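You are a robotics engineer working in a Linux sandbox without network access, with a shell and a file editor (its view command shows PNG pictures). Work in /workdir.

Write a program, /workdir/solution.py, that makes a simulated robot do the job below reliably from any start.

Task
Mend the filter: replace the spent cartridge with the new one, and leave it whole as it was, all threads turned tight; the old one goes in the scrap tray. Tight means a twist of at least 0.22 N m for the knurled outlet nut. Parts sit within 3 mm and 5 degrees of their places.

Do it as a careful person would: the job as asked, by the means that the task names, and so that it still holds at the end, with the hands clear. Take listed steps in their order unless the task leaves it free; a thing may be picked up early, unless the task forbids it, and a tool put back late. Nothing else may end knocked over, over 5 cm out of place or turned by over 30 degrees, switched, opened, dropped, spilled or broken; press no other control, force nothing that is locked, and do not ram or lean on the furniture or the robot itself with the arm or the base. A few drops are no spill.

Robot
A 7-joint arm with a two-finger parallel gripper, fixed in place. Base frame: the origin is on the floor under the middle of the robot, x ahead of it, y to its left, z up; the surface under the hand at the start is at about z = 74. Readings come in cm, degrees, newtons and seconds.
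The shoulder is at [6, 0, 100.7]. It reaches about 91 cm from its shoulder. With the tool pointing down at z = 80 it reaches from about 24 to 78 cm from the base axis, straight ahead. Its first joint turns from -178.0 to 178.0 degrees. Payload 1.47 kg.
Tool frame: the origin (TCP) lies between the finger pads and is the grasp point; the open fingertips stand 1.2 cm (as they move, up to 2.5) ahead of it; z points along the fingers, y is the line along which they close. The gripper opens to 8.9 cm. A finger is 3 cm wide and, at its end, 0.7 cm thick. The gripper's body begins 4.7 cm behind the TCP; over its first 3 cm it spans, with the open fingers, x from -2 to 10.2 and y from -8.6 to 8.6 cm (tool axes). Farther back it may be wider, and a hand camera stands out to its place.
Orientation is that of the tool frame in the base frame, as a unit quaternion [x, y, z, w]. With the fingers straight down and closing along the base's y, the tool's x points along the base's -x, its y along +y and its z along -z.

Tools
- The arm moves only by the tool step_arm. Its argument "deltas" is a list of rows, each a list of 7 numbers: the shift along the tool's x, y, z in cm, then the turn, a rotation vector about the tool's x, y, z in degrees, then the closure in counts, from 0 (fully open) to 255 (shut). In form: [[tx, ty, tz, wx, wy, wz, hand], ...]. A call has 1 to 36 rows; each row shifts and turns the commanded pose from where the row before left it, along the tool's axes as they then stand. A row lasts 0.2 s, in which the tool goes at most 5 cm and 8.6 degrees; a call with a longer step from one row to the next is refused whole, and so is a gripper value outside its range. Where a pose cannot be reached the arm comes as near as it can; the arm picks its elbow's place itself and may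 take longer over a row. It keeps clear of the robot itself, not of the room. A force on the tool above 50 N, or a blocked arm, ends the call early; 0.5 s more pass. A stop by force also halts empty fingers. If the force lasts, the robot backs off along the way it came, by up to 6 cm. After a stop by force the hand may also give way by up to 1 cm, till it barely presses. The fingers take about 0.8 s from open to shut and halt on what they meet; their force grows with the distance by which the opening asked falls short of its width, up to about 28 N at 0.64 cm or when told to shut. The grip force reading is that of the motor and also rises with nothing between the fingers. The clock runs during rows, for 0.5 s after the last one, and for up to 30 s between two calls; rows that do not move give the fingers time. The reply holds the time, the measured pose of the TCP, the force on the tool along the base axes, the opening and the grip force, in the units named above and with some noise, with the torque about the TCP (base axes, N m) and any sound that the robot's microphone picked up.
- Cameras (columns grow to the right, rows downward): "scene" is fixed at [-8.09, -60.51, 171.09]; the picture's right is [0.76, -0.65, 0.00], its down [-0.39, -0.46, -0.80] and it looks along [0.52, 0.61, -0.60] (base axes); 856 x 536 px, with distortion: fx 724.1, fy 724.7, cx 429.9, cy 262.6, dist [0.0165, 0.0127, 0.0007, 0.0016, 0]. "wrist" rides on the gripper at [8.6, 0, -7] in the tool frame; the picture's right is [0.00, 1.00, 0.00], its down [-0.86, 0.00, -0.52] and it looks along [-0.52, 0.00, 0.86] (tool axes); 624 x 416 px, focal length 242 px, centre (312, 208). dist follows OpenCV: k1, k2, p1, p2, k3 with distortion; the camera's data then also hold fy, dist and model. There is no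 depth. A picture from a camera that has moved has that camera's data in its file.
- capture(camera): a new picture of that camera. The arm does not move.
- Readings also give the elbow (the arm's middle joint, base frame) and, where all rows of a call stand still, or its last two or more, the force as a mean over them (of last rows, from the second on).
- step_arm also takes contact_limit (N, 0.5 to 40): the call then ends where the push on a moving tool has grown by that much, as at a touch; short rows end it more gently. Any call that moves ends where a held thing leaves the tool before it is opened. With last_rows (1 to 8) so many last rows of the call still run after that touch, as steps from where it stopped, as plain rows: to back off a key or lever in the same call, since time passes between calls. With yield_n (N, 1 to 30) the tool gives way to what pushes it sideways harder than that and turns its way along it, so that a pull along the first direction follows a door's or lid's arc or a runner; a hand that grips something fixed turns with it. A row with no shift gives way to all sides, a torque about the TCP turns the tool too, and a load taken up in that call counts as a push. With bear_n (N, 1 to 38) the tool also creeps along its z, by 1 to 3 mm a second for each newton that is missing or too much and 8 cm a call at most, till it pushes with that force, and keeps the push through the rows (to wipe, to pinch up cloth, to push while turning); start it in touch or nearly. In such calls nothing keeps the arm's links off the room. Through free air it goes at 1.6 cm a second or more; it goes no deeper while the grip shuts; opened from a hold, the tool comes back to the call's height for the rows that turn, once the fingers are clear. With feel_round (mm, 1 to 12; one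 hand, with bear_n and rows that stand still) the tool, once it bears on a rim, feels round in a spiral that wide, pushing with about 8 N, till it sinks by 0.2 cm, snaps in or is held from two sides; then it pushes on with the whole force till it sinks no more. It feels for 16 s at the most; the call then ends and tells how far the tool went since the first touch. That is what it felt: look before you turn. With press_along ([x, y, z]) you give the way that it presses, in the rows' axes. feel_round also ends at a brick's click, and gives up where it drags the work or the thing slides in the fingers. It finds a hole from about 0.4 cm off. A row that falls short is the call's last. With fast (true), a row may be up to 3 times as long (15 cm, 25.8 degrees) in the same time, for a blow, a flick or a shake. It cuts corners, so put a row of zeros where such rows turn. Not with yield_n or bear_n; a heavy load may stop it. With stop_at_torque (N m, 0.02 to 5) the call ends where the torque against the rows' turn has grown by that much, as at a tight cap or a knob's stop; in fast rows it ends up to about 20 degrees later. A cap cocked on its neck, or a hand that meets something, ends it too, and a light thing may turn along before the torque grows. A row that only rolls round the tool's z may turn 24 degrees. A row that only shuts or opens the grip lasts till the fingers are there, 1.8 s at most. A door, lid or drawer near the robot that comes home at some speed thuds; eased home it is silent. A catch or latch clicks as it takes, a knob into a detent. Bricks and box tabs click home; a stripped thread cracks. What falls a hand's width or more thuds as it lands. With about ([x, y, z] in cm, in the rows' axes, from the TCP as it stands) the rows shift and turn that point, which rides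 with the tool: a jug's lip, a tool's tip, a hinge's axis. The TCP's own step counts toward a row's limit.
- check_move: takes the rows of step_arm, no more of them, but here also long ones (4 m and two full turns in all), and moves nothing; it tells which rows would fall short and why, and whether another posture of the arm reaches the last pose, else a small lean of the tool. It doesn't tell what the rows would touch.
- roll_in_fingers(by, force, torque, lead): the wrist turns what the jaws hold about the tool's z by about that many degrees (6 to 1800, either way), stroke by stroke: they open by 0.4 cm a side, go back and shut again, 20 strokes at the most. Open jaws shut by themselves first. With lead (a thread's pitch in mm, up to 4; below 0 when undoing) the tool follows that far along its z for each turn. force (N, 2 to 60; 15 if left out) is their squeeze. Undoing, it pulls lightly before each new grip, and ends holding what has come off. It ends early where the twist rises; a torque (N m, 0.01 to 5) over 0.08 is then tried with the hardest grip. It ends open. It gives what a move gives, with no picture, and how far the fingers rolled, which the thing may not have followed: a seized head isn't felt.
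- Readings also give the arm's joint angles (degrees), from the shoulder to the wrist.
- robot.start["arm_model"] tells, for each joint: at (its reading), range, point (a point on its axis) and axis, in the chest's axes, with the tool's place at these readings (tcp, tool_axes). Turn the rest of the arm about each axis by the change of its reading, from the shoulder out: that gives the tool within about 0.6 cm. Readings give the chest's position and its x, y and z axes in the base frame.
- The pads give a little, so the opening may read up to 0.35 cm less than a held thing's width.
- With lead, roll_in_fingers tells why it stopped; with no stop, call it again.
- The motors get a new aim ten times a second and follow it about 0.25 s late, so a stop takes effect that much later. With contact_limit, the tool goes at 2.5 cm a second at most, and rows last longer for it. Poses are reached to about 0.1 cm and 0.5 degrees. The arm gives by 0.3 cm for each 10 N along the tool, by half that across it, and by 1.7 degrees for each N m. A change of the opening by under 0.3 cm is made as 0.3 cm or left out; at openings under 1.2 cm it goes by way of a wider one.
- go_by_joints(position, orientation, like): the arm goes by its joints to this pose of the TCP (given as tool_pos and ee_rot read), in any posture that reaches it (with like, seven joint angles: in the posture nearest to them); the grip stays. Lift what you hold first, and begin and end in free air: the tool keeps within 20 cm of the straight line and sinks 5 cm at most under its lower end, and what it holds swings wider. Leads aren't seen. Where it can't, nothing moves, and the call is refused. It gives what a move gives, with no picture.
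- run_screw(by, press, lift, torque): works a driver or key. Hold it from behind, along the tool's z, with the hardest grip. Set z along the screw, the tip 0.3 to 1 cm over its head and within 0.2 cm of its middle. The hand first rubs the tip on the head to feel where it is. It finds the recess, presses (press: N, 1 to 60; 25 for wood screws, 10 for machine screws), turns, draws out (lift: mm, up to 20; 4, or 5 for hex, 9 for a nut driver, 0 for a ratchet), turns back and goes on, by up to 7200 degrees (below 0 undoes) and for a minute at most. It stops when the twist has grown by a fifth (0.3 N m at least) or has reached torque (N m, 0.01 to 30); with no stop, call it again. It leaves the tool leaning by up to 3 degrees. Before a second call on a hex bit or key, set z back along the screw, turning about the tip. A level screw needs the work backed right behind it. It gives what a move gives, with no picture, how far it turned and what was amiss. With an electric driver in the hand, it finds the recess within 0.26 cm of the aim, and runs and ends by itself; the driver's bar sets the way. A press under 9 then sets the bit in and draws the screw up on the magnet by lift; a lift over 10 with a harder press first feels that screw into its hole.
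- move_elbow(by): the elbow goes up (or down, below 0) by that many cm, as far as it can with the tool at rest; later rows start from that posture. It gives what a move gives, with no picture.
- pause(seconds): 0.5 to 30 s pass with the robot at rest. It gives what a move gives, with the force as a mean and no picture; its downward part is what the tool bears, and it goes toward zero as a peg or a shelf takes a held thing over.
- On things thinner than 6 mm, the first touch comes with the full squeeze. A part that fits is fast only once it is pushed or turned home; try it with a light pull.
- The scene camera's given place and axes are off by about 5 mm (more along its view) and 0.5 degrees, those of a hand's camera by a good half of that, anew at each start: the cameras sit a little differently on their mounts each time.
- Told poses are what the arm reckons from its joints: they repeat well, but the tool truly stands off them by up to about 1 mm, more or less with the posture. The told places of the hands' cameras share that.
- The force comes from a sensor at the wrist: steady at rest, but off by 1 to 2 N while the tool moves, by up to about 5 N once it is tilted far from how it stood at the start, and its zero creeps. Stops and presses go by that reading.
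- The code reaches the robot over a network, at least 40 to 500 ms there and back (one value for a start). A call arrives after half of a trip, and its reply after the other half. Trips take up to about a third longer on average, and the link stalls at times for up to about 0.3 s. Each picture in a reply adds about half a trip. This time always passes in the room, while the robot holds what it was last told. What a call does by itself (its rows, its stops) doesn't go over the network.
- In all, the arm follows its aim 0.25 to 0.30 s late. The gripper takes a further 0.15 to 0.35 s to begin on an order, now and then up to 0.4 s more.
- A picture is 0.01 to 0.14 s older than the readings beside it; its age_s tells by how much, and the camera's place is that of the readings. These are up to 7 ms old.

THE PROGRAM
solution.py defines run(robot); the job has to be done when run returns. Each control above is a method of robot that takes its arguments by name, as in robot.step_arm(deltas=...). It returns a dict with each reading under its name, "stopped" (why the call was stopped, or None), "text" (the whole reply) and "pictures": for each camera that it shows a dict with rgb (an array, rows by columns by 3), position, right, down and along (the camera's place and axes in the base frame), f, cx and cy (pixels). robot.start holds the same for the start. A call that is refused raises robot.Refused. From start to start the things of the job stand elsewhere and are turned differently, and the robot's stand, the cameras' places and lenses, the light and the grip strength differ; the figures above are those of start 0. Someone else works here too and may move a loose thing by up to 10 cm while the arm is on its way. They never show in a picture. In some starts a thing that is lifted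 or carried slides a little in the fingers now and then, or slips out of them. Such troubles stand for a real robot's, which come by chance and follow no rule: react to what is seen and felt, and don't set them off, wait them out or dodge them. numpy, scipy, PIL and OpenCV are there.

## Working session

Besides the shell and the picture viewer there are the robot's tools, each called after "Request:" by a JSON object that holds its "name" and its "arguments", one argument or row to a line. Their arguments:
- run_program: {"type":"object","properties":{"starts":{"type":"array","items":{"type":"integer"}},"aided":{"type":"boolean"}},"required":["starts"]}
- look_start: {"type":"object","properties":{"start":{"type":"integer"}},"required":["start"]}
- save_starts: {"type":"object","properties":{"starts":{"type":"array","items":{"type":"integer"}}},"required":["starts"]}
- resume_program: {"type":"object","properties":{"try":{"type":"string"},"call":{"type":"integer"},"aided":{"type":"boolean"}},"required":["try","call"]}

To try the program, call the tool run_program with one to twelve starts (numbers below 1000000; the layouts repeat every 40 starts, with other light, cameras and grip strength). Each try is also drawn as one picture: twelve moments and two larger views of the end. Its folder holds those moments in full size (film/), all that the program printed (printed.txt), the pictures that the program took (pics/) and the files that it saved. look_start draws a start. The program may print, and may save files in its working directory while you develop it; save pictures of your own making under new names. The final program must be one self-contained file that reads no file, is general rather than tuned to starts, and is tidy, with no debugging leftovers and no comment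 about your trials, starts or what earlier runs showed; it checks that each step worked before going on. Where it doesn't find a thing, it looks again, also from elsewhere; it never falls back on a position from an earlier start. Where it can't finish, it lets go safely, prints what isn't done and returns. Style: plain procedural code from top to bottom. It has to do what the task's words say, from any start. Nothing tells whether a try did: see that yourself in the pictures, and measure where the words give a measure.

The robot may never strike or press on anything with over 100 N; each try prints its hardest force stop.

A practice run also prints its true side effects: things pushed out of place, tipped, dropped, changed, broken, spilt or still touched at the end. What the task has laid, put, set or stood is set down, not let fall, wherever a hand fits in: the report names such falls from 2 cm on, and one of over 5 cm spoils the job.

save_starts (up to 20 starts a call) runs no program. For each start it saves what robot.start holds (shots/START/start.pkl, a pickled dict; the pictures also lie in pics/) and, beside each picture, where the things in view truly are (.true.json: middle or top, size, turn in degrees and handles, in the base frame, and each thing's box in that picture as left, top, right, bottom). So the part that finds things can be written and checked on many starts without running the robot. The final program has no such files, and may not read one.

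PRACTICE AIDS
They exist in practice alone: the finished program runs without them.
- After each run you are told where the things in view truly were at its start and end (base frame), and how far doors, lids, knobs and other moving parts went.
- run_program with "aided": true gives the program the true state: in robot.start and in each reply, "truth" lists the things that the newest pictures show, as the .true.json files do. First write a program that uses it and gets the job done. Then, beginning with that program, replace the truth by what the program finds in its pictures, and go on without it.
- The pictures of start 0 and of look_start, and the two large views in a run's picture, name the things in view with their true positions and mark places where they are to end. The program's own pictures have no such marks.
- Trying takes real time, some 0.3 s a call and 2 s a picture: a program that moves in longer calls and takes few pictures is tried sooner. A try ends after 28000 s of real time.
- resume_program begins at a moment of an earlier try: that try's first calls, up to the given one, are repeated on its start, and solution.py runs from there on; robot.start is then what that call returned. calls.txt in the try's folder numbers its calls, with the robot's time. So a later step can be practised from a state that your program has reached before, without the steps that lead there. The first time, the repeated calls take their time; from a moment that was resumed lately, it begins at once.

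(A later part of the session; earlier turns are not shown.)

View /workdir/pics/m_scene0.png

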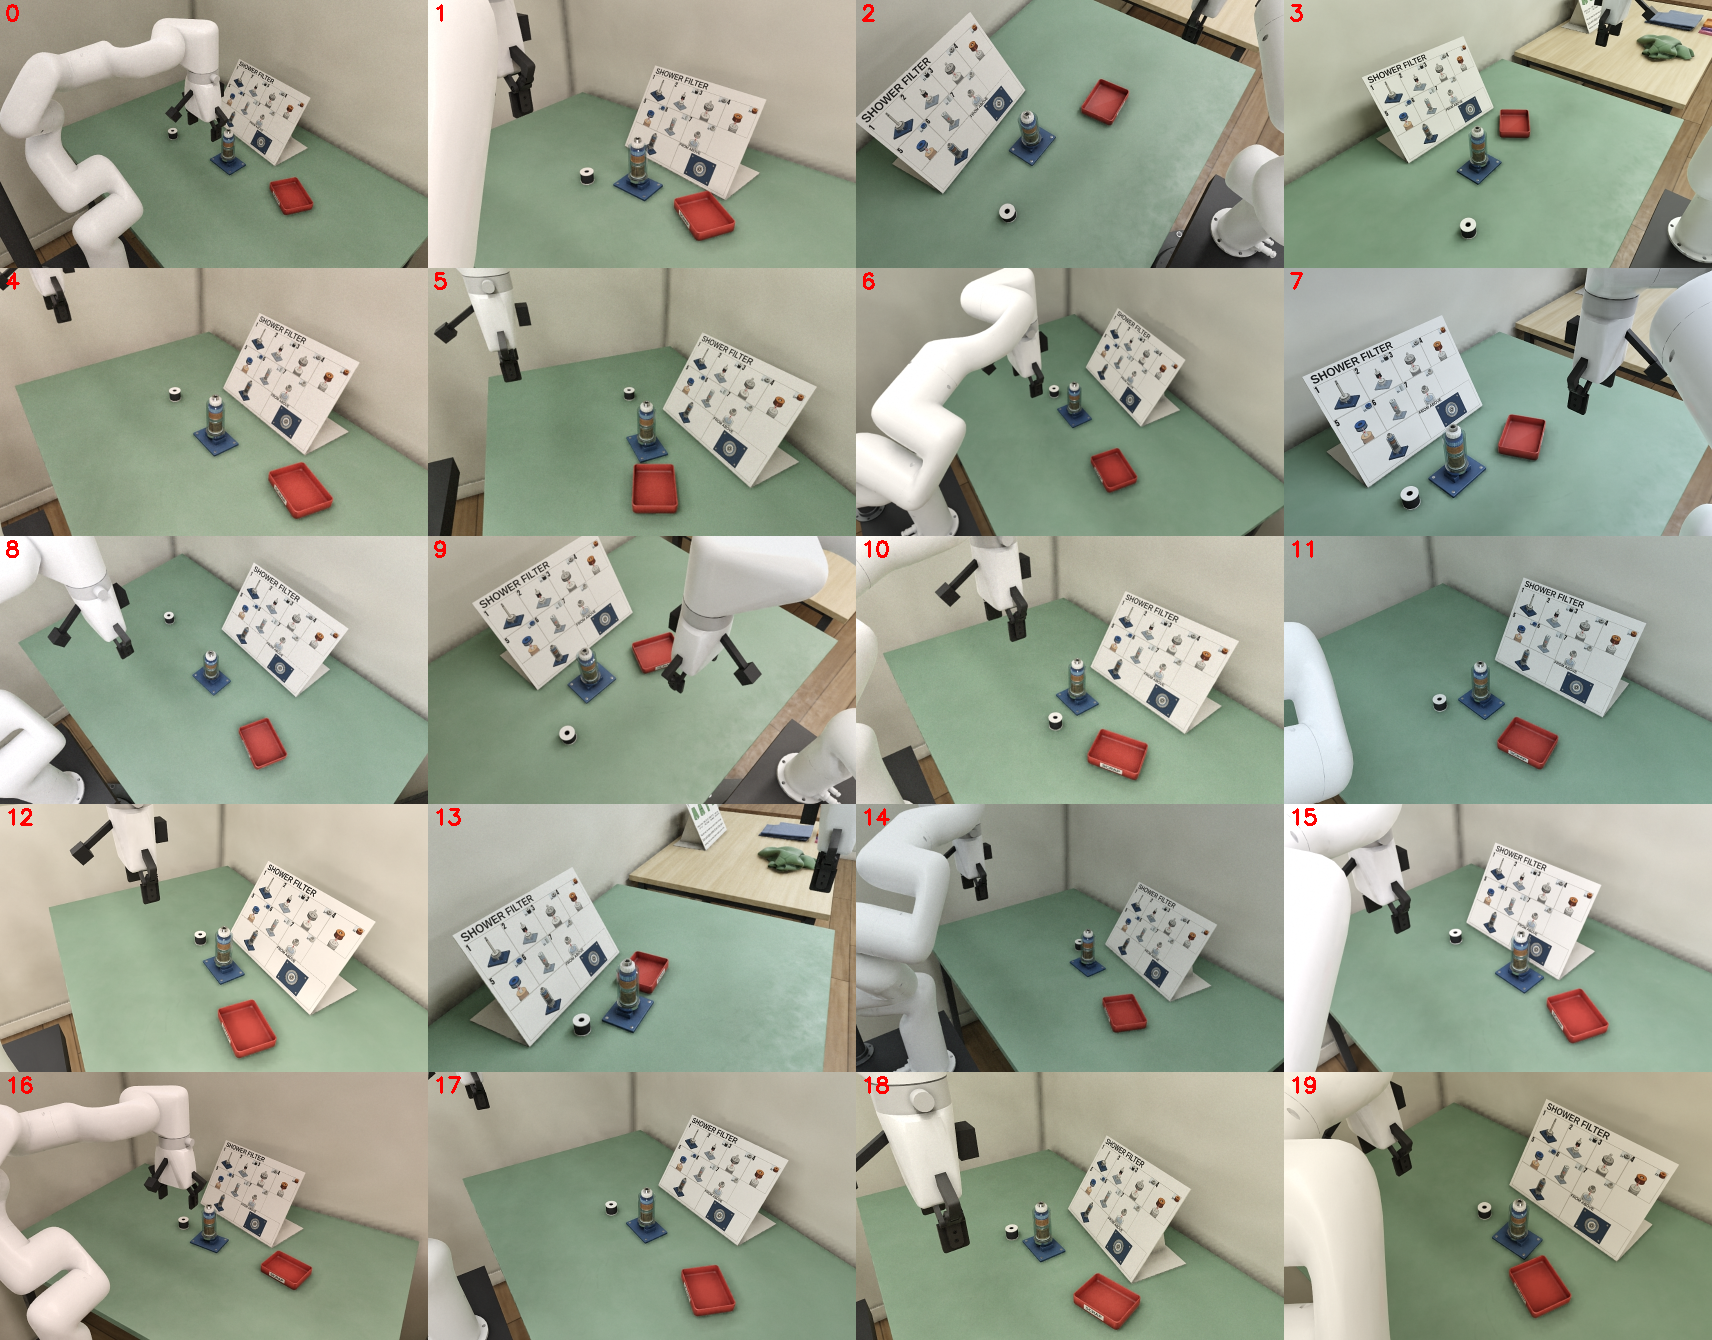

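View /workdir/pics/m_wrist0.png

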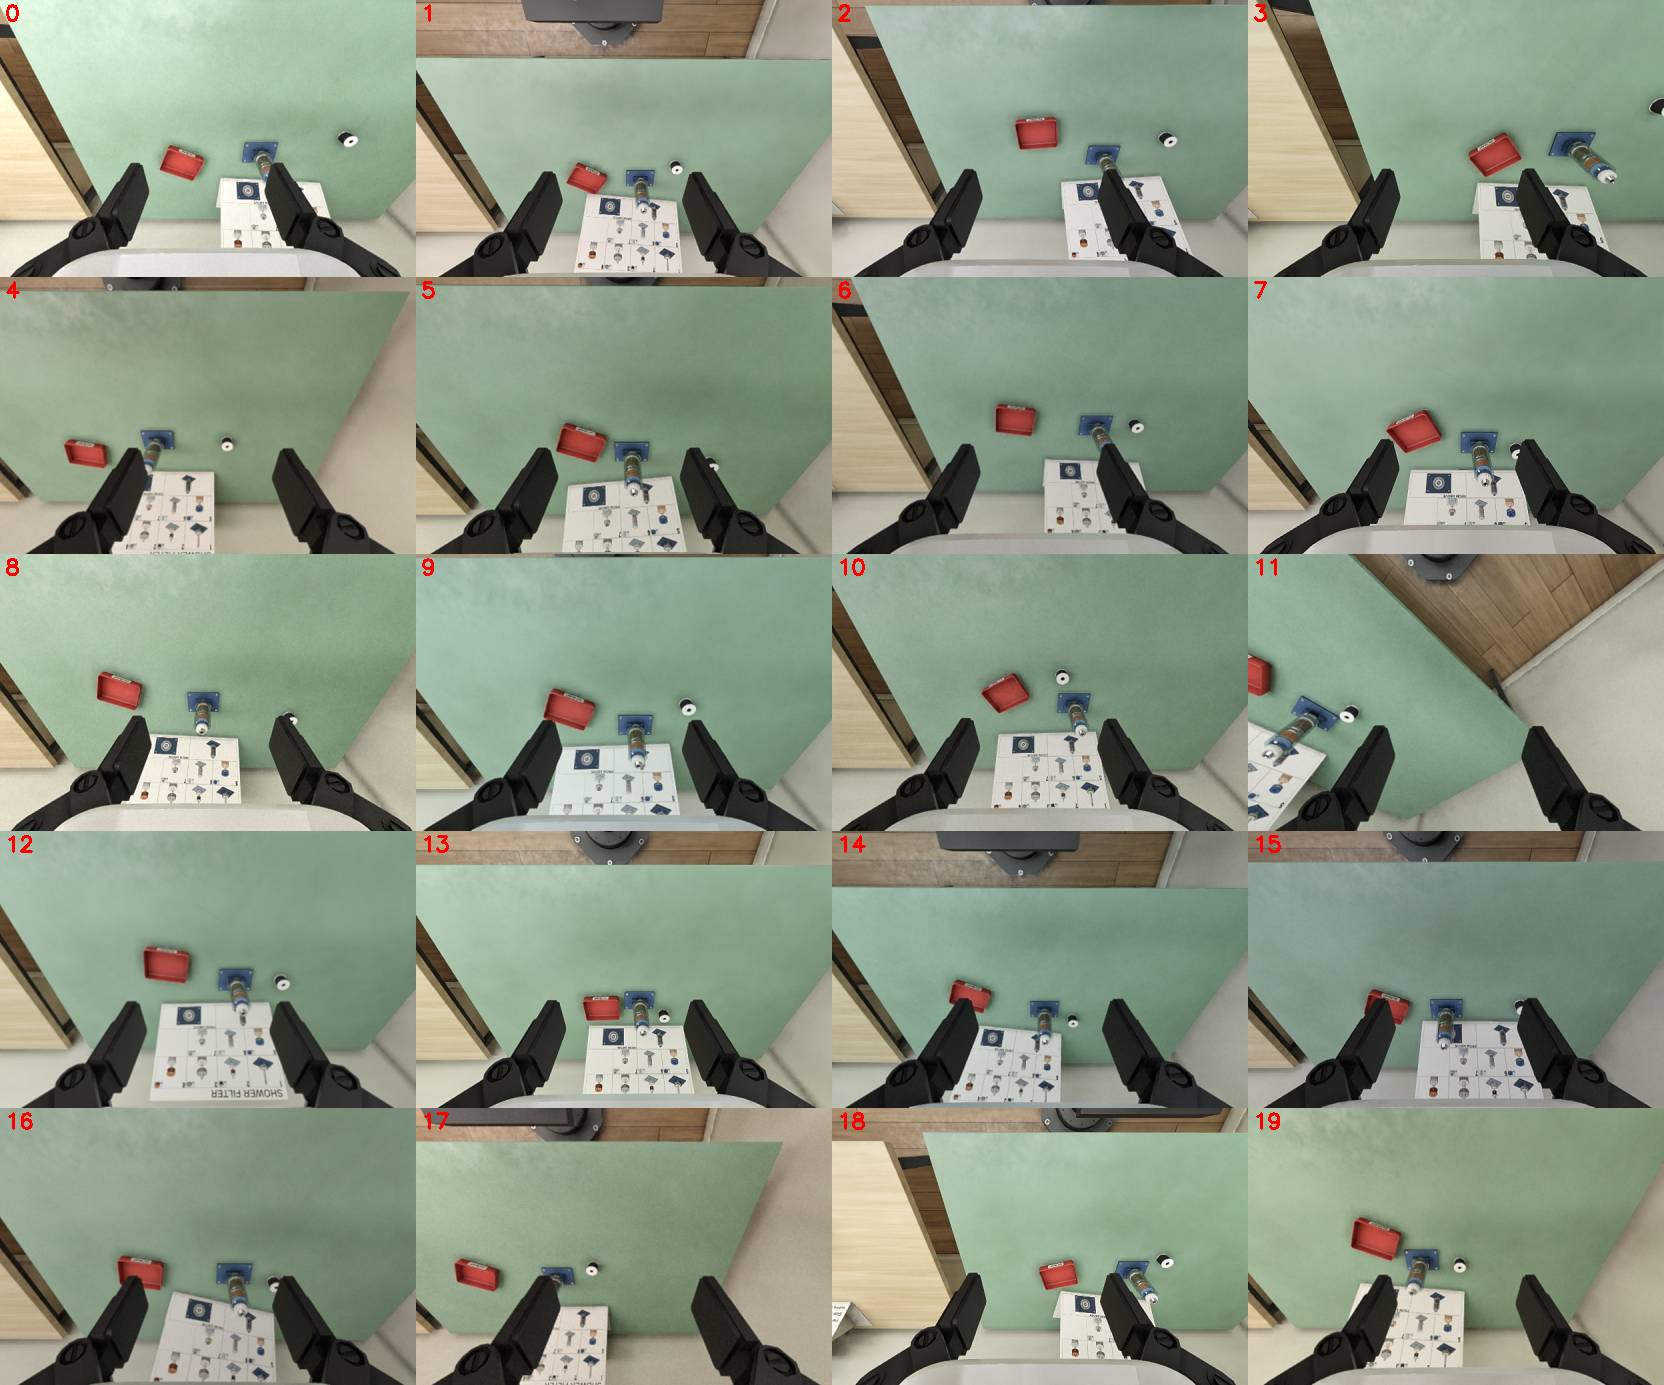

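```bash
cd /workdir; cat > tab.py <<'E'
import json,pickle,numpy as np
for s in range(40):
    th={}
    for c in ('scene','wrist'):
        for t in json.load(open(f'shots/{s}/pics/000_{c}.true.json'))['things']: th.setdefault(t['name'],t)
    d=pickle.load(open(f'shots/{s}/start.pkl','rb'))
    g=lambda n: th[n].get('centre',th[n].get('top')) if n in th else None
    print(s,'tool',d['tool_pos'],'F',g('filter housing'),th['filter housing']['yaw'],'new',g('new cartridge'),'r=%.0f'%np.hypot(*g('new cartridge')[:2]),'tray',g('scrap tray'),th['scrap tray']['yaw'],len(th),[ (n[:4],g(n)[2]) for n in ('mesh ring','mineral ring','pleated ring','spent cartridge') if n in th and g(n)[2] not in (82.8,84.6,86.5,80.4)])
E
python3 tab.py; python3 -c "
import pickle,cv2,numpy as np
d=pickle.load(open('shots/7/start.pkl','rb'))
im=d['pictures']['scene']['rgb'][:,:,::-1]
cv2.imwrite('pics/z7.png',cv2.resize(im[80:500,20:460],None,fx=3,fy=3,interpolation=cv2.INTER_CUBIC))
"
```

```text
0 tool [39.14, -0.34, 115.1] F [66.0, 19.0, 83.0] -90.0 new [59.2, 47.5, 75.8] r=76 tray [70.1, -9.9, 74.4] -115.0 8 []
1 tool [29.72, 11.89, 118.03] F [71.0, 19.0, 83.0] -90.0 new [63.5, 32.8, 75.8] r=71 tray [70.5, -3.3, 74.4] -121.0 8 []
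2 tool [36.65, -15.02, 117.78] F [66.0, 9.0, 83.0] -90.0 new [57.7, 30.1, 75.8] r=65 tray [55.7, -16.3, 74.4] -85.0 8 []
3 tool [46.29, -22.99, 110.66] F [66.0, 14.0, 83.0] -90.0 new [52.9, 33.8, 75.8] r=63 tray [69.5, -10.5, 74.4] -54.0 8 []
4 tool [34.26, 38.36, 116.17] F [66.0, 19.0, 83.0] -90.0 new [66.4, 45.4, 75.8] r=80 tray [72.4, -10.0, 74.4] -103.0 8 []
5 tool [39.32, 0.75, 109.57] F [71.0, 4.0, 83.0] -90.0 new [75.7, 32.5, 75.8] r=82 tray [66.1, -12.8, 74.4] -113.0 8 []
6 tool [39.15, -2.34, 118.31] F [66.0, 19.0, 83.0] -90.0 new [65.0, 33.6, 75.8] r=73 tray [62.7, -11.4, 74.4] -99.0 8 []
7 tool [38.18, -8.56, 109.09] F [66.0, -1.0, 83.0] -90.0 new [68.3, 12.1, 75.8] r=69 tray [60.7, -21.5, 74.4] -65.0 8 []
8 tool [39.1, 1.15, 117.87] F [66.0, -1.0, 83.0] -90.0 new [73.0, 33.3, 75.8] r=80 tray [60.6, -31.0, 74.4] -112.0 8 []
9 tool [35.48, 15.06, 110.13] F [66.0, 19.0, 83.0] -90.0 new [57.0, 35.1, 75.8] r=67 tray [58.7, -2.4, 74.4] -115.0 8 []
10 tool [38.93, -4.0, 117.78] F [66.0, 9.0, 83.0] -90.0 new [53.9, 3.7, 75.8] r=54 tray [61.2, -16.0, 74.4] -61.0 8 []
11 tool [38.6, 9.52, 109.37] F [63.6, -36.8, 83.0] -135.0 new [62.1, -24.1, 75.8] r=67 tray [46.9, -49.7, 74.4] -123.0 8 []
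12 tool [41.41, 9.32, 115.23] F [66.0, 19.0, 83.0] -90.0 new [65.8, 35.1, 75.8] r=75 tray [59.2, -4.4, 74.4] -99.0 8 []
13 tool [35.72, 7.72, 116.55] F [71.0, 14.0, 83.0] -90.0 new [78.1, 24.5, 75.8] r=82 tray [74.2, -1.0, 74.4] -88.0 8 []
14 tool [29.59, 12.19, 117.51] F [71.0, 14.0, 83.0] -90.0 new [76.2, 26.3, 75.8] r=81 tray [63.4, -15.2, 74.4] -114.0 8 []
15 tool [35.46, 17.48, 111.75] F [71.0, 14.0, 83.0] -90.0 new [69.0, 41.1, 75.8] r=80 tray [69.3, -7.5, 74.4] -115.0 8 []
16 tool [42.26, -4.55, 110.56] F [71.0, 4.0, 83.0] -90.0 new [74.3, 18.3, 75.8] r=77 tray [69.9, -27.3, 74.4] -101.0 8 []
17 tool [29.45, 35.71, 117.8] F [66.0, 9.0, 83.0] -90.0 new [60.6, 23.5, 75.8] r=65 tray [64.8, -22.2, 74.4] -114.0 8 []
18 tool [32.39, -22.72, 117.99] F [66.0, 14.0, 83.0] -90.0 new [60.1, 24.4, 75.8] r=65 tray [67.9, -15.3, 74.4] -74.0 8 []
19 tool [40.08, 31.27, 115.36] F [66.0, 19.0, 83.0] -90.0 new [67.1, 32.7, 75.8] r=75 tray [57.0, 5.0, 74.4] -115.0 8 []
20 tool [-23.05, -36.85, 109.68] F [14.0, -61.0, 83.0] -180.0 new [24.5, -64.7, 75.8] r=69 tray [-0.5, -66.6, 74.4] -170.0 8 []
21 tool [39.05, -13.17, 112.02] F [66.0, 9.0, 83.0] -90.0 new [53.7, 12.2, 75.8] r=55 tray [55.4, -17.0, 74.4] -55.0 8 []
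22 tool [41.83, -27.97, 110.02] F [71.0, 4.0, 83.0] -90.0 new [76.1, 17.9, 75.8] r=78 tray [64.3, -12.0, 74.4] -99.0 8 []
23 tool [34.04, -31.42, 112.12] F [66.0, -1.0, 83.0] -90.0 new [51.4, 12.7, 75.8] r=53 tray [53.2, -17.4, 74.4] -125.0 8 []
24 tool [31.43, 33.93, 118.34] F [66.0, 9.0, 83.0] -90.0 new [76.1, 19.5, 75.8] r=79 tray [67.6, -8.5, 74.4] -108.0 8 []
25 tool [24.62, -40.73, 113.15] F [66.0, -21.0, 83.0] -90.0 new [72.0, 13.1, 75.8] r=73 tray [56.4, -46.7, 74.4] -68.0 8 []
26 tool [35.23, -36.36, 110.23] F [66.0, -21.0, 83.0] -90.0 new [74.8, 7.1, 75.8] r=75 tray [57.1, -36.5, 74.4] -59.0 8 []
27 tool [39.44, -5.09, 108.47] F [66.0, -1.0, 83.0] -90.0 new [54.5, 14.8, 75.8] r=56 tray [61.8, -29.4, 74.4] -117.0 8 []
28 tool [29.78, -20.22, 118.16] F [66.0, -1.0, 83.0] -90.0 new [70.2, 14.9, 75.8] r=72 tray [65.6, -16.6, 74.4] -102.0 8 []
29 tool [38.48, -11.82, 109.79] F [66.0, 19.0, 83.0] -90.0 new [51.0, 33.9, 75.8] r=61 tray [59.1, -7.3, 74.4] -99.0 8 []
30 tool [35.14, 24.16, 118.0] F [66.0, -1.0, 83.0] -90.0 new [76.7, -1.4, 75.8] r=77 tray [67.0, -26.0, 74.4] -67.0 8 []
31 tool [39.28, 8.09, 108.57] F [66.0, 9.0, 83.0] -90.0 new [71.6, 27.8, 75.8] r=77 tray [66.9, -16.8, 74.4] -68.0 8 []
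32 tool [38.05, -9.2, 112.63] F [60.1, -40.3, 83.0] -135.0 new [49.8, -35.6, 75.8] r=61 tray [42.4, -50.1, 74.4] -156.0 8 []
33 tool [44.11, -27.83, 112.98] F [71.0, 9.0, 83.0] -90.0 new [71.1, 31.6, 75.8] r=78 tray [66.4, -9.4, 74.4] -123.0 8 []
34 tool [42.62, 8.21, 113.52] F [71.0, 4.0, 83.0] -90.0 new [67.5, 17.6, 75.8] r=70 tray [62.0, -24.9, 74.4] -70.0 8 []
35 tool [39.11, 1.05, 112.83] F [66.0, -1.0, 83.0] -90.0 new [77.4, 14.3, 75.8] r=79 tray [66.7, -32.3, 74.4] -94.0 8 []
36 tool [39.02, -2.93, 114.96] F [66.0, 9.0, 83.0] -90.0 new [48.8, 19.6, 75.8] r=53 tray [77.2, -17.1, 74.4] -71.0 8 []
37 tool [41.33, -13.53, 117.87] F [66.0, 19.0, 83.0] -90.0 new [64.7, 30.9, 75.8] r=72 tray [66.8, 0.5, 74.4] -121.0 8 []
38 tool [46.09, -7.88, 110.28] F [66.0, -21.0, 83.0] -90.0 new [79.5, 2.8, 75.8] r=80 tray [56.1, -46.6, 74.4] -115.0 8 []
39 tool [38.86, -4.65, 108.17] F [66.0, 9.0, 83.0] -90.0 new [72.2, 28.6, 75.8] r=78 tray [61.9, -15.4, 74.4] -94.0 8 []
```

View /workdir/pics/z7.png

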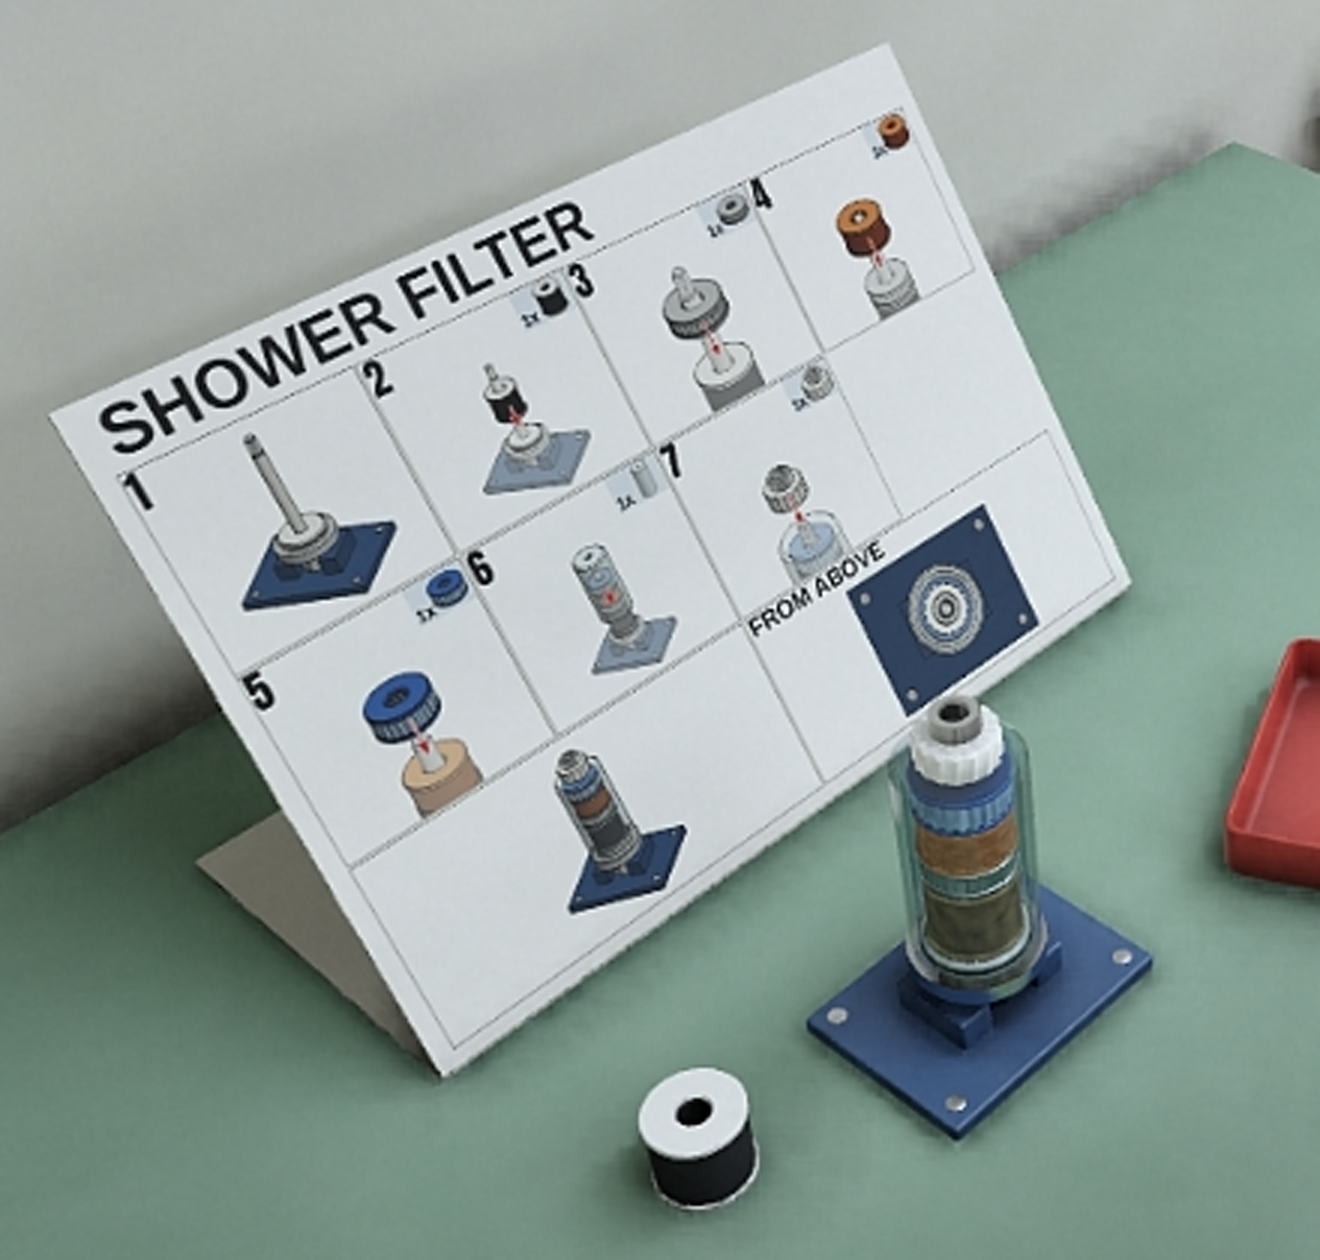

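```bash
mkdir -p /workdir/dev; cd /workdir/dev; cat > lib0.py <<'E'
import numpy as np, cv2, pickle
from scipy.spatial.transform import Rotation as Rot
np.set_printoptions(precision=3, suppress=True, linewidth=160)
class S: pass
def frame(heading, tilt, top=True):
    h,t=np.radians(heading),np.radians(tilt)
    z=np.array([np.sin(t)*np.cos(h),np.sin(t)*np.sin(h),-np.cos(t)])
    x=np.array([np.cos(t)*np.cos(h),np.cos(t)*np.sin(h),np.sin(t)])*(1 if top else -1)
    return np.column_stack([x,np.cross(z,x),z])
def init(robot):
    S.r=robot; S.last=robot.start; S.grip=0; S.n=0; S.truth={}
    note(robot.start); sync()
def note(r):
    if 'tool_pos' in r: S.last=r
    tr=r.get('truth')
    if tr:
        if isinstance(tr,dict): tr=tr.get('things',tr)
        for t in tr: S.truth[t['name']]=t
    return r
def pose(): return np.array(S.last['tool_pos'],float), Rot.from_quat(S.last['ee_rot']).as_matrix()
def sync(): S.p,S.R=pose()
def show(tag):
    r=S.last
    print(tag,'t',r['t'],'p',r['tool_pos'],'q',r['ee_rot'],'F',r['force'],'M',r['moment'],'gap',r['finger_gap'],r['finger_force'],'J',r['joint angles'],'stop',r['stopped'])
def rows_to(p,R,step=4.0,turn=8.0):
    d=np.asarray(p,float)-S.p; w=Rot.from_matrix(S.R.T@R).as_rotvec(degrees=True)
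    n=max(1,int(np.ceil(max(np.linalg.norm(d)/step,np.linalg.norm(w)/turn))))
    rows=[];Rc=S.R
    for i in range(n):
        rows.append([*map(float,Rc.T@d/n),*map(float,w/n),S.grip]); Rc=Rc@Rot.from_rotvec(w/n,degrees=True).as_matrix()
    return rows
def move(p,R=None,step=4.0,turn=8.0,still=0,**kw):
    R=S.R if R is None else R
    rows=rows_to(p,R,step,turn)+[[0]*6+[S.grip]]*still
    for i in range(0,len(rows),36):
        r=note(S.r.step_arm(deltas=rows[i:i+36],**kw))
        if r['stopped']: sync(); return r
    S.p,S.R=np.array(p,float),R
    return r
def grip(c,**kw):
    S.grip=int(c); return note(S.r.step_arm(deltas=[[0]*6+[S.grip]],**kw))
def joints(p,R,like=None):
    kw={} if like is None else dict(like=list(map(float,like)))
    r=note(S.r.go_by_joints(position=list(map(float,p)),orientation=list(map(float,Rot.from_matrix(R).as_quat())),**kw)); sync(); return r
def snap(cam='wrist',tag=''):
    r=note(S.r.capture(camera=cam)); pic=r['pictures'][cam]
    pickle.dump(dict(pic=pic,state={k:v for k,v in S.last.items() if k!='pictures'},truth=dict(S.truth)),open(f'snap_{S.n:03d}_{cam}_{tag}.pkl','wb')); S.n+=1
    return pic
def tpos(n): 
    t=S.truth[n]; return np.array(t.get('centre',t.get('top')),float)
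E
cat > e1.py <<'E'
def run(robot):
    init(robot); print(robot.start.keys()); print(robot.start['truth'])
    F=tpos('filter housing'); h=np.degrees(np.arctan2(F[1],F[0]-6))
    r=move([F[0]-3,F[1],100],frame(h,0,False)); show('above'); print(r.keys(), r['text'], r['pictures'].keys())
    snap()
    move([F[0],F[1],93.5]); show('near'); snap(); snap('scene')
    for c in (60,120,180,220,255,0):
        move([F[0]-20,F[1],100]); grip(c); show('grip%d'%c); snap()
    move([F[0]-10,F[1],105])
    r=joints([F[0]-5,F[1],100],frame(h,51)); show('gold'); print(r['text']); snap(); snap('scene')
    move([F[0],F[1],94],frame(h,51)); show('gold2'); r=S.r.capture(camera='wrist'); print(r.keys(),r['text']); snap(); snap('scene')
    move([F[0]-8,F[1],94]);move([F[0]-10,F[1],84],frame(h,70)); show('side'); snap(); snap('scene')
E
cat lib0.py e1.py > ../solution.py
```

```text
(no output)
```

Request:
{"name": "run_program", "arguments": {
  "starts": [7],
  "aided": true
}}

```text
start 7: the program ran to its end; ended at 42 s after 35 calls; force stops 0; side effects: none; picture: runs/004_start7/film.png
truly, at the start (base frame, cm): new cartridge middle [68.3, 12.1, 75.8], turned -18.0 degrees; mesh ring middle [66.0, -1.0, 82.8], turned -90.0 degrees; mineral ring middle [66.0, -1.0, 84.6], turned -90.0 degrees; pleated ring middle [66.0, -1.0, 86.5], turned -90.0 degrees; filter housing middle [66.0, -1.0, 83.0], turned -90.0 degrees; knurled outlet nut middle [66.0, -1.0, 89.3], turned -90.0 degrees; spent cartridge middle [66.0, -1.0, 80.4], turned -90.0 degrees; scrap tray top [60.7, -21.5, 74.4], turned -65.0 degrees; scrap tray middle [60.7, -21.5, 75.5], turned -65.0 degrees
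truly, at the end (base frame, cm): new cartridge middle [68.3, 12.1, 75.8], turned -18.0 degrees; mesh ring middle [66.0, -1.0, 82.8], turned -90.0 degrees; mineral ring middle [66.0, -1.0, 84.6], turned -90.0 degrees; pleated ring middle [66.0, -1.0, 86.5], turned -90.0 degrees; filter housing middle [66.0, -1.0, 83.0], turned -90.0 degrees; knurled outlet nut middle [66.0, -1.0, 89.3], turned -90.0 degrees; spent cartridge middle [66.0, -1.0, 80.4], turned -90.0 degrees; scrap tray top [60.7, -21.5, 74.4], turned -65.0 degrees; scrap tray middle [60.7, -21.5, 75.5], turned -65.0 degrees; shower filter leaflet middle [89.3, -4.8, 87.3], turned -90.0 degrees

finger_gap: 8.88
finger_force: 0.1
joint angles: [-127.9, -44.2, 100.1, 85.1, 43.6, 86.3, 153.8]
elbow: [22.99, 13.5, 120.99]
joints allow a turn about the tool's z of: [30.0, -350.0]
chest position: [-0.01, 0.01, 100.71]
chest axes: [[1.0, 0.0, 0.0], [0.0, 1.0, 0.0], [0.0, 0.0, 1.0]] dict_keys([])
near t 4.4 p [65.97, -1.16, 93.48] q [0.01, 1.0, 0.0, 0.0] F [0.2, -0.1, 0.5] M [0.0, 0.04, -0.01] gap 8.88 0.0 J [-133.7, -51.0, 106.2, 83.3, 48.9, 81.8, 152.9] stop None
grip60 t 9.5 p [46.0, -1.02, 99.93] q [0.009, 1.0, 0.0, 0.001] F [0.1, 0.2, 0.1] M [-0.02, 0.03, 0.0] gap 6.81 0.1 J [-82.7, -43.6, 63.0, 124.0, 38.4, 81.6, 146.7] stop None
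grip120 t 12.8 p [46.0, -1.02, 99.93] q [0.009, 1.0, 0.0, 0.001] F [-0.1, 0.2, 0.0] M [-0.02, -0.01, -0.01] gap 4.66 0.0 J [-82.7, -43.6, 63.0, 124.0, 38.4, 81.6, 146.7] stop None
grip180 t 16.1 p [46.0, -1.02, 99.93] q [0.009, 1.0, 0.0, 0.001] F [0.0, 0.1, 0.2] M [-0.02, 0.01, -0.01] gap 2.59 0.1 J [-82.7, -43.6, 63.0, 124.0, 38.4, 81.6, 146.7] stop None
grip220 t 19.4 p [46.0, -1.02, 99.93] q [0.009, 1.0, 0.0, 0.001] F [0.2, 0.2, 0.2] M [-0.03, 0.03, -0.01] gap 1.18 0.1 J [-82.7, -43.6, 63.0, 124.0, 38.4, 81.6, 146.7] stop None
grip255 t 22.7 p [46.0, -1.02, 99.93] q [0.009, 1.0, 0.0, 0.001] F [0.1, 0.2, 0.2] M [-0.02, 0.01, -0.01] gap 0.0 22.8 J [-82.7, -43.6, 63.0, 124.0, 38.4, 81.6, 146.7] stop None
grip0 t 26.8 p [46.01, -1.02, 99.93] q [0.009, 1.0, 0.0, 0.001] F [0.2, 0.3, 0.2] M [-0.04, 0.04, -0.01] gap 8.88 0.0 J [-82.7, -43.6, 63.0, 124.0, 38.4, 81.6, 146.7] stop None
gold t 32.7 p [60.98, -1.05, 99.95] q [0.903, -0.008, 0.431, 0.005] F [0.4, 0.2, 0.0] M [-0.03, 0.0, -0.1] gap 8.88 0.0 J [-9.4, -4.7, 3.4, 142.9, -23.4, -10.0, 20.1] stop None
t: 32.7
tool_pos: [60.98, -1.05, 99.95]
ee_rot: [0.903, -0.008, 0.431, 0.005]
force: [0.4, 0.2, 0.0]
moment: [-0.03, 0.0, -0.1]
finger_gap: 8.88
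finger_force: 0.0
joint angles: [-9.4, -4.7, 3.4, 142.9, -23.4, -10.0, 20.1]
elbow: [8.94, -0.2, 130.31]
chest position: [-0.01, 0.01, 100.71]
chest axes: [[1.0, 0.0, 0.0], [0.0, 1.0, 0.0], [0.0, 0.0, 1.0]]
gold2 t 35.3 p [66.06, -0.87, 94.08] q [0.903, -0.007, 0.431, 0.003] F [0.1, 0.7, -1.0] M [-0.04, -0.12, -0.12] gap 8.88 0.0 J [-14.7, 12.3, 18.1, 135.0, 16.9, -18.5, -16.6] stop None
dict_keys(['stopped', 'text', 'taken', 'truth', 'pictures']) taken
side t 40.2 p [56.01, -0.88, 84.07] q [0.819, -0.007, 0.574, 0.004] F [0.7, 1.6, -0.6] M [-0.03, -0.09, -0.24] gap 8.88 0.0 J [-20.4, 40.4, 19.8, 151.3, 0.5, -79.5, -13.4] stop None
```

```bash
cd /workdir/runs/004_start7; ls . pics; head -c 2500 printed.txt; cat calls.txt | head -20
cat > /workdir/dev/mont.py <<'E'
import sys,pickle,cv2,numpy as np,glob
def load(f):
    if f.endswith('.pkl'): return np.ascontiguousarray(pickle.load(open(f,'rb'))['pic']['rgb'][:,:,::-1])
    return cv2.imread(f)
def mont(files,out,cols=2,scale=1.0,crop=None):
    ims=[]
    for f in files:
        im=load(f) if isinstance(f,str) else f
        if crop: im=im[crop[1]:crop[3],crop[0]:crop[2]]
        im=cv2.resize(im,None,fx=scale,fy=scale,interpolation=cv2.INTER_CUBIC if scale>1 else cv2.INTER_AREA)
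        if isinstance(f,str): cv2.putText(im,f.split('/')[-1][5:-4],(3,14),0,0.5,(0,0,255),1)
        ims.append(im)
    H=max(i.shape[0] for i in ims);W=max(i.shape[1] for i in ims)
    ims=[cv2.copyMakeBorder(i,0,H-i.shape[0],0,W-i.shape[1],0) for i in ims]
    while len(ims)%cols: ims.append(np.zeros_like(ims[0]))
    cv2.imwrite(out,np.vstack([np.hstack(ims[i:i+cols]) for i in range(0,len(ims),cols)]))
if __name__=='__main__':
    crop=None if sys.argv[4]=='-' else list(map(int,sys.argv[4].split(',')))
    mont(sys.argv[5:],'/workdir/pics/'+sys.argv[1]+'.png',int(sys.argv[2]),float(sys.argv[3]),crop)
E
python3 /workdir/dev/mont.py a 2 1 - snap_001* snap_002* snap_004* snap_009* snap_011* snap_012* snap_013* snap_014*
```

```text
.:
calls.txt
film
film.png
pics
printed.txt
snap_000_wrist_.pkl
snap_001_wrist_.pkl
snap_002_scene_.pkl
snap_003_wrist_.pkl
snap_004_wrist_.pkl
snap_005_wrist_.pkl
snap_006_wrist_.pkl
snap_007_wrist_.pkl
snap_008_wrist_.pkl
snap_009_wrist_.pkl
snap_010_scene_.pkl
snap_011_wrist_.pkl
snap_012_scene_.pkl
snap_013_wrist_.pkl
snap_014_scene_.pkl
solution.py

pics:
000_scene.json
000_scene.png
000_wrist.json
000_wrist.png
002_wrist.json
002_wrist.png
004_wrist.json
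004_wrist.png
005_scene.json
005_scene.png
008_wrist.json
008_wrist.png
012_wrist.json
012_wrist.png
015_wrist.json
015_wrist.png
019_wrist.json
019_wrist.png
023_wrist.json
023_wrist.png
026_wrist.json
026_wrist.png
030_wrist.json
030_wrist.png
031_scene.json
031_scene.png
033_wrist.json
033_wrist.png
034_wrist.json
034_wrist.png
035_scene.json
035_scene.png
038_wrist.json
038_wrist.png
039_scene.json
039_scene.png
dict_keys(['stopped', 'text', 't', 'tool_pos', 'ee_rot', 'force', 'moment', 'finger_gap', 'finger_force', 'joint angles', 'elbow', 'chest position', 'chest axes', 'truth', 'pictures', 'arm_model'])
[{'name': 'new cartridge', 'centre': [68.3, 12.1, 75.8], 'size': [4.1, 4.1, 3.6], 'yaw': -18.0, 'tilt': 0, 'foot_top_z': [74.0, 77.6]}, {'name': 'mesh ring', 'centre': [66.0, -1.0, 82.8], 'size': [4.1, 4.1, 1.3], 'yaw': -90.0, 'tilt': 0, 'foot_top_z': [82.2, 83.5]}, {'name': 'mineral ring', 'centre': [66.0, -1.0, 84.6], 'size': [4.1, 4.1, 2.2], 'yaw': -90.0, 'tilt': 0, 'foot_top_z': [83.5, 85.7]}, {'name': 'pleated ring', 'centre': [66.0, -1.0, 86.5], 'size': [4.1, 4.1, 1.7], 'yaw': -90.0, 'tilt': 0, 'foot_top_z': [85.7, 87.4]}, {'name': 'filter housing', 'centre': [66.0, -1.0, 83.0], 'size': [5.5, 5.5, 10.2], 'yaw': -90.0, 'tilt': 0, 'foot_top_z': [77.9, 88.1]}, {'name': 'knurled outlet nut', 'centre': [66.0, -1.0, 89.3], 'size': [3.5, 3.5, 2.3], 'yaw': -90.0, 'tilt': 0, 'foot_top_z': [88.1, 90.4]}, {'name': 'spent cartridge', 'centre': [66.0, -1.0, 80.4], 'size': [4.1, 4.1, 3.6], 'yaw': -90.0, 'tilt': 0, 'foot_top_z': [78.6, 82.2]}, {'name': 'scrap tray', 'top': [60.7, -21.5, 74.4], 'size': [13.4, 10.4], 'yaw': -65.0}, {'name': 'scrap tray', 'centre': [60.7, -21.5, 75.5], 'size': [14.0, 11.0, 3.0], 'yaw': -65.0, 'tilt': 0, 'foot_top_z': [74.0, 77.0]}]
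above t 2.5 p [63.06, -1.02, 99.92] q [0.009, 1.0, 0.0, 0.002] F [-0.1, 0.2, 0.1] M [-0.05, -0.01, 0.0] gap 8.88 0.1 J [-127.9, -44.2, 100.1, 85.1, 43.6, 86.3, 153.8] stop None
dict_keys(['stopped', 'text', 't', 'tool_pos', 'ee_rot', 'force', 'moment', 'finger_gap', 'finger_force', 'joint angles', 'elbow', "joints allow a turn about the tool's z of", 'chest position', 'chest axes', 'truth', 'pictures']) t: 2.5
tool_pos: [63.06, -1.02, 99.92]
ee_rot: [0.009, 1.0, 0.0, 0.002]
force: [-0.1, 0.2, 0.1]
moment: [-0.05, -0.01, 0.0]
finger_gap: 8.88
finger_force: 0.1
joint angles: [-127.9, -44.2, 100.1, 85.1, 43.6, 86.3, 153.8]
elbow: [22.99, 13.5, 120.99]
joints allow a turn about the tool's z of: [30.0, -350.0]
chest position: [-0.01, 0.01, 100.71]
chest axes: [[1.0, 0.0, 0.0], [0.0, 1.0, 0.0], [0.0, 0.0, 1.0]] dict_keys([])
near t 4.4 p [65.97, -1.16, 93.48] q [0.01, 1.0, 0.0, 0.0] F [0.2, -0.1, 0.5] M [0.0, 0.04, -0.01] gap 8.88 0.0 J [-133.7, -51.0, 106.2, 83.3, 48.9, 81.8, 152.9] stop None
grip60 t 9.5 p [46.0, -1.02, 99.93] q [0.009, 1.0, 0.0, 0.001] F [0.1, 0.2, 0.1] M [-0.02, 0.03, 0.0] gap 6.81 0.1 J [-82.7, -41 2.5 s step_arm
2 2.9 s capture
3 4.4 s step_arm
4 4.8 s capture
5 5.4 s capture
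6 7.9 s step_arm
7 9.5 s step_arm
8 9.8 s capture
9 11.2 s step_arm
10 12.8 s step_arm
11 13.2 s capture
12 14.5 s step_arm
13 16.1 s step_arm
14 16.4 s capture
15 17.8 s step_arm
16 19.4 s step_arm
17 19.8 s capture
18 21.1 s step_arm
19 22.7 s step_arm
20 23.1 s capture
```

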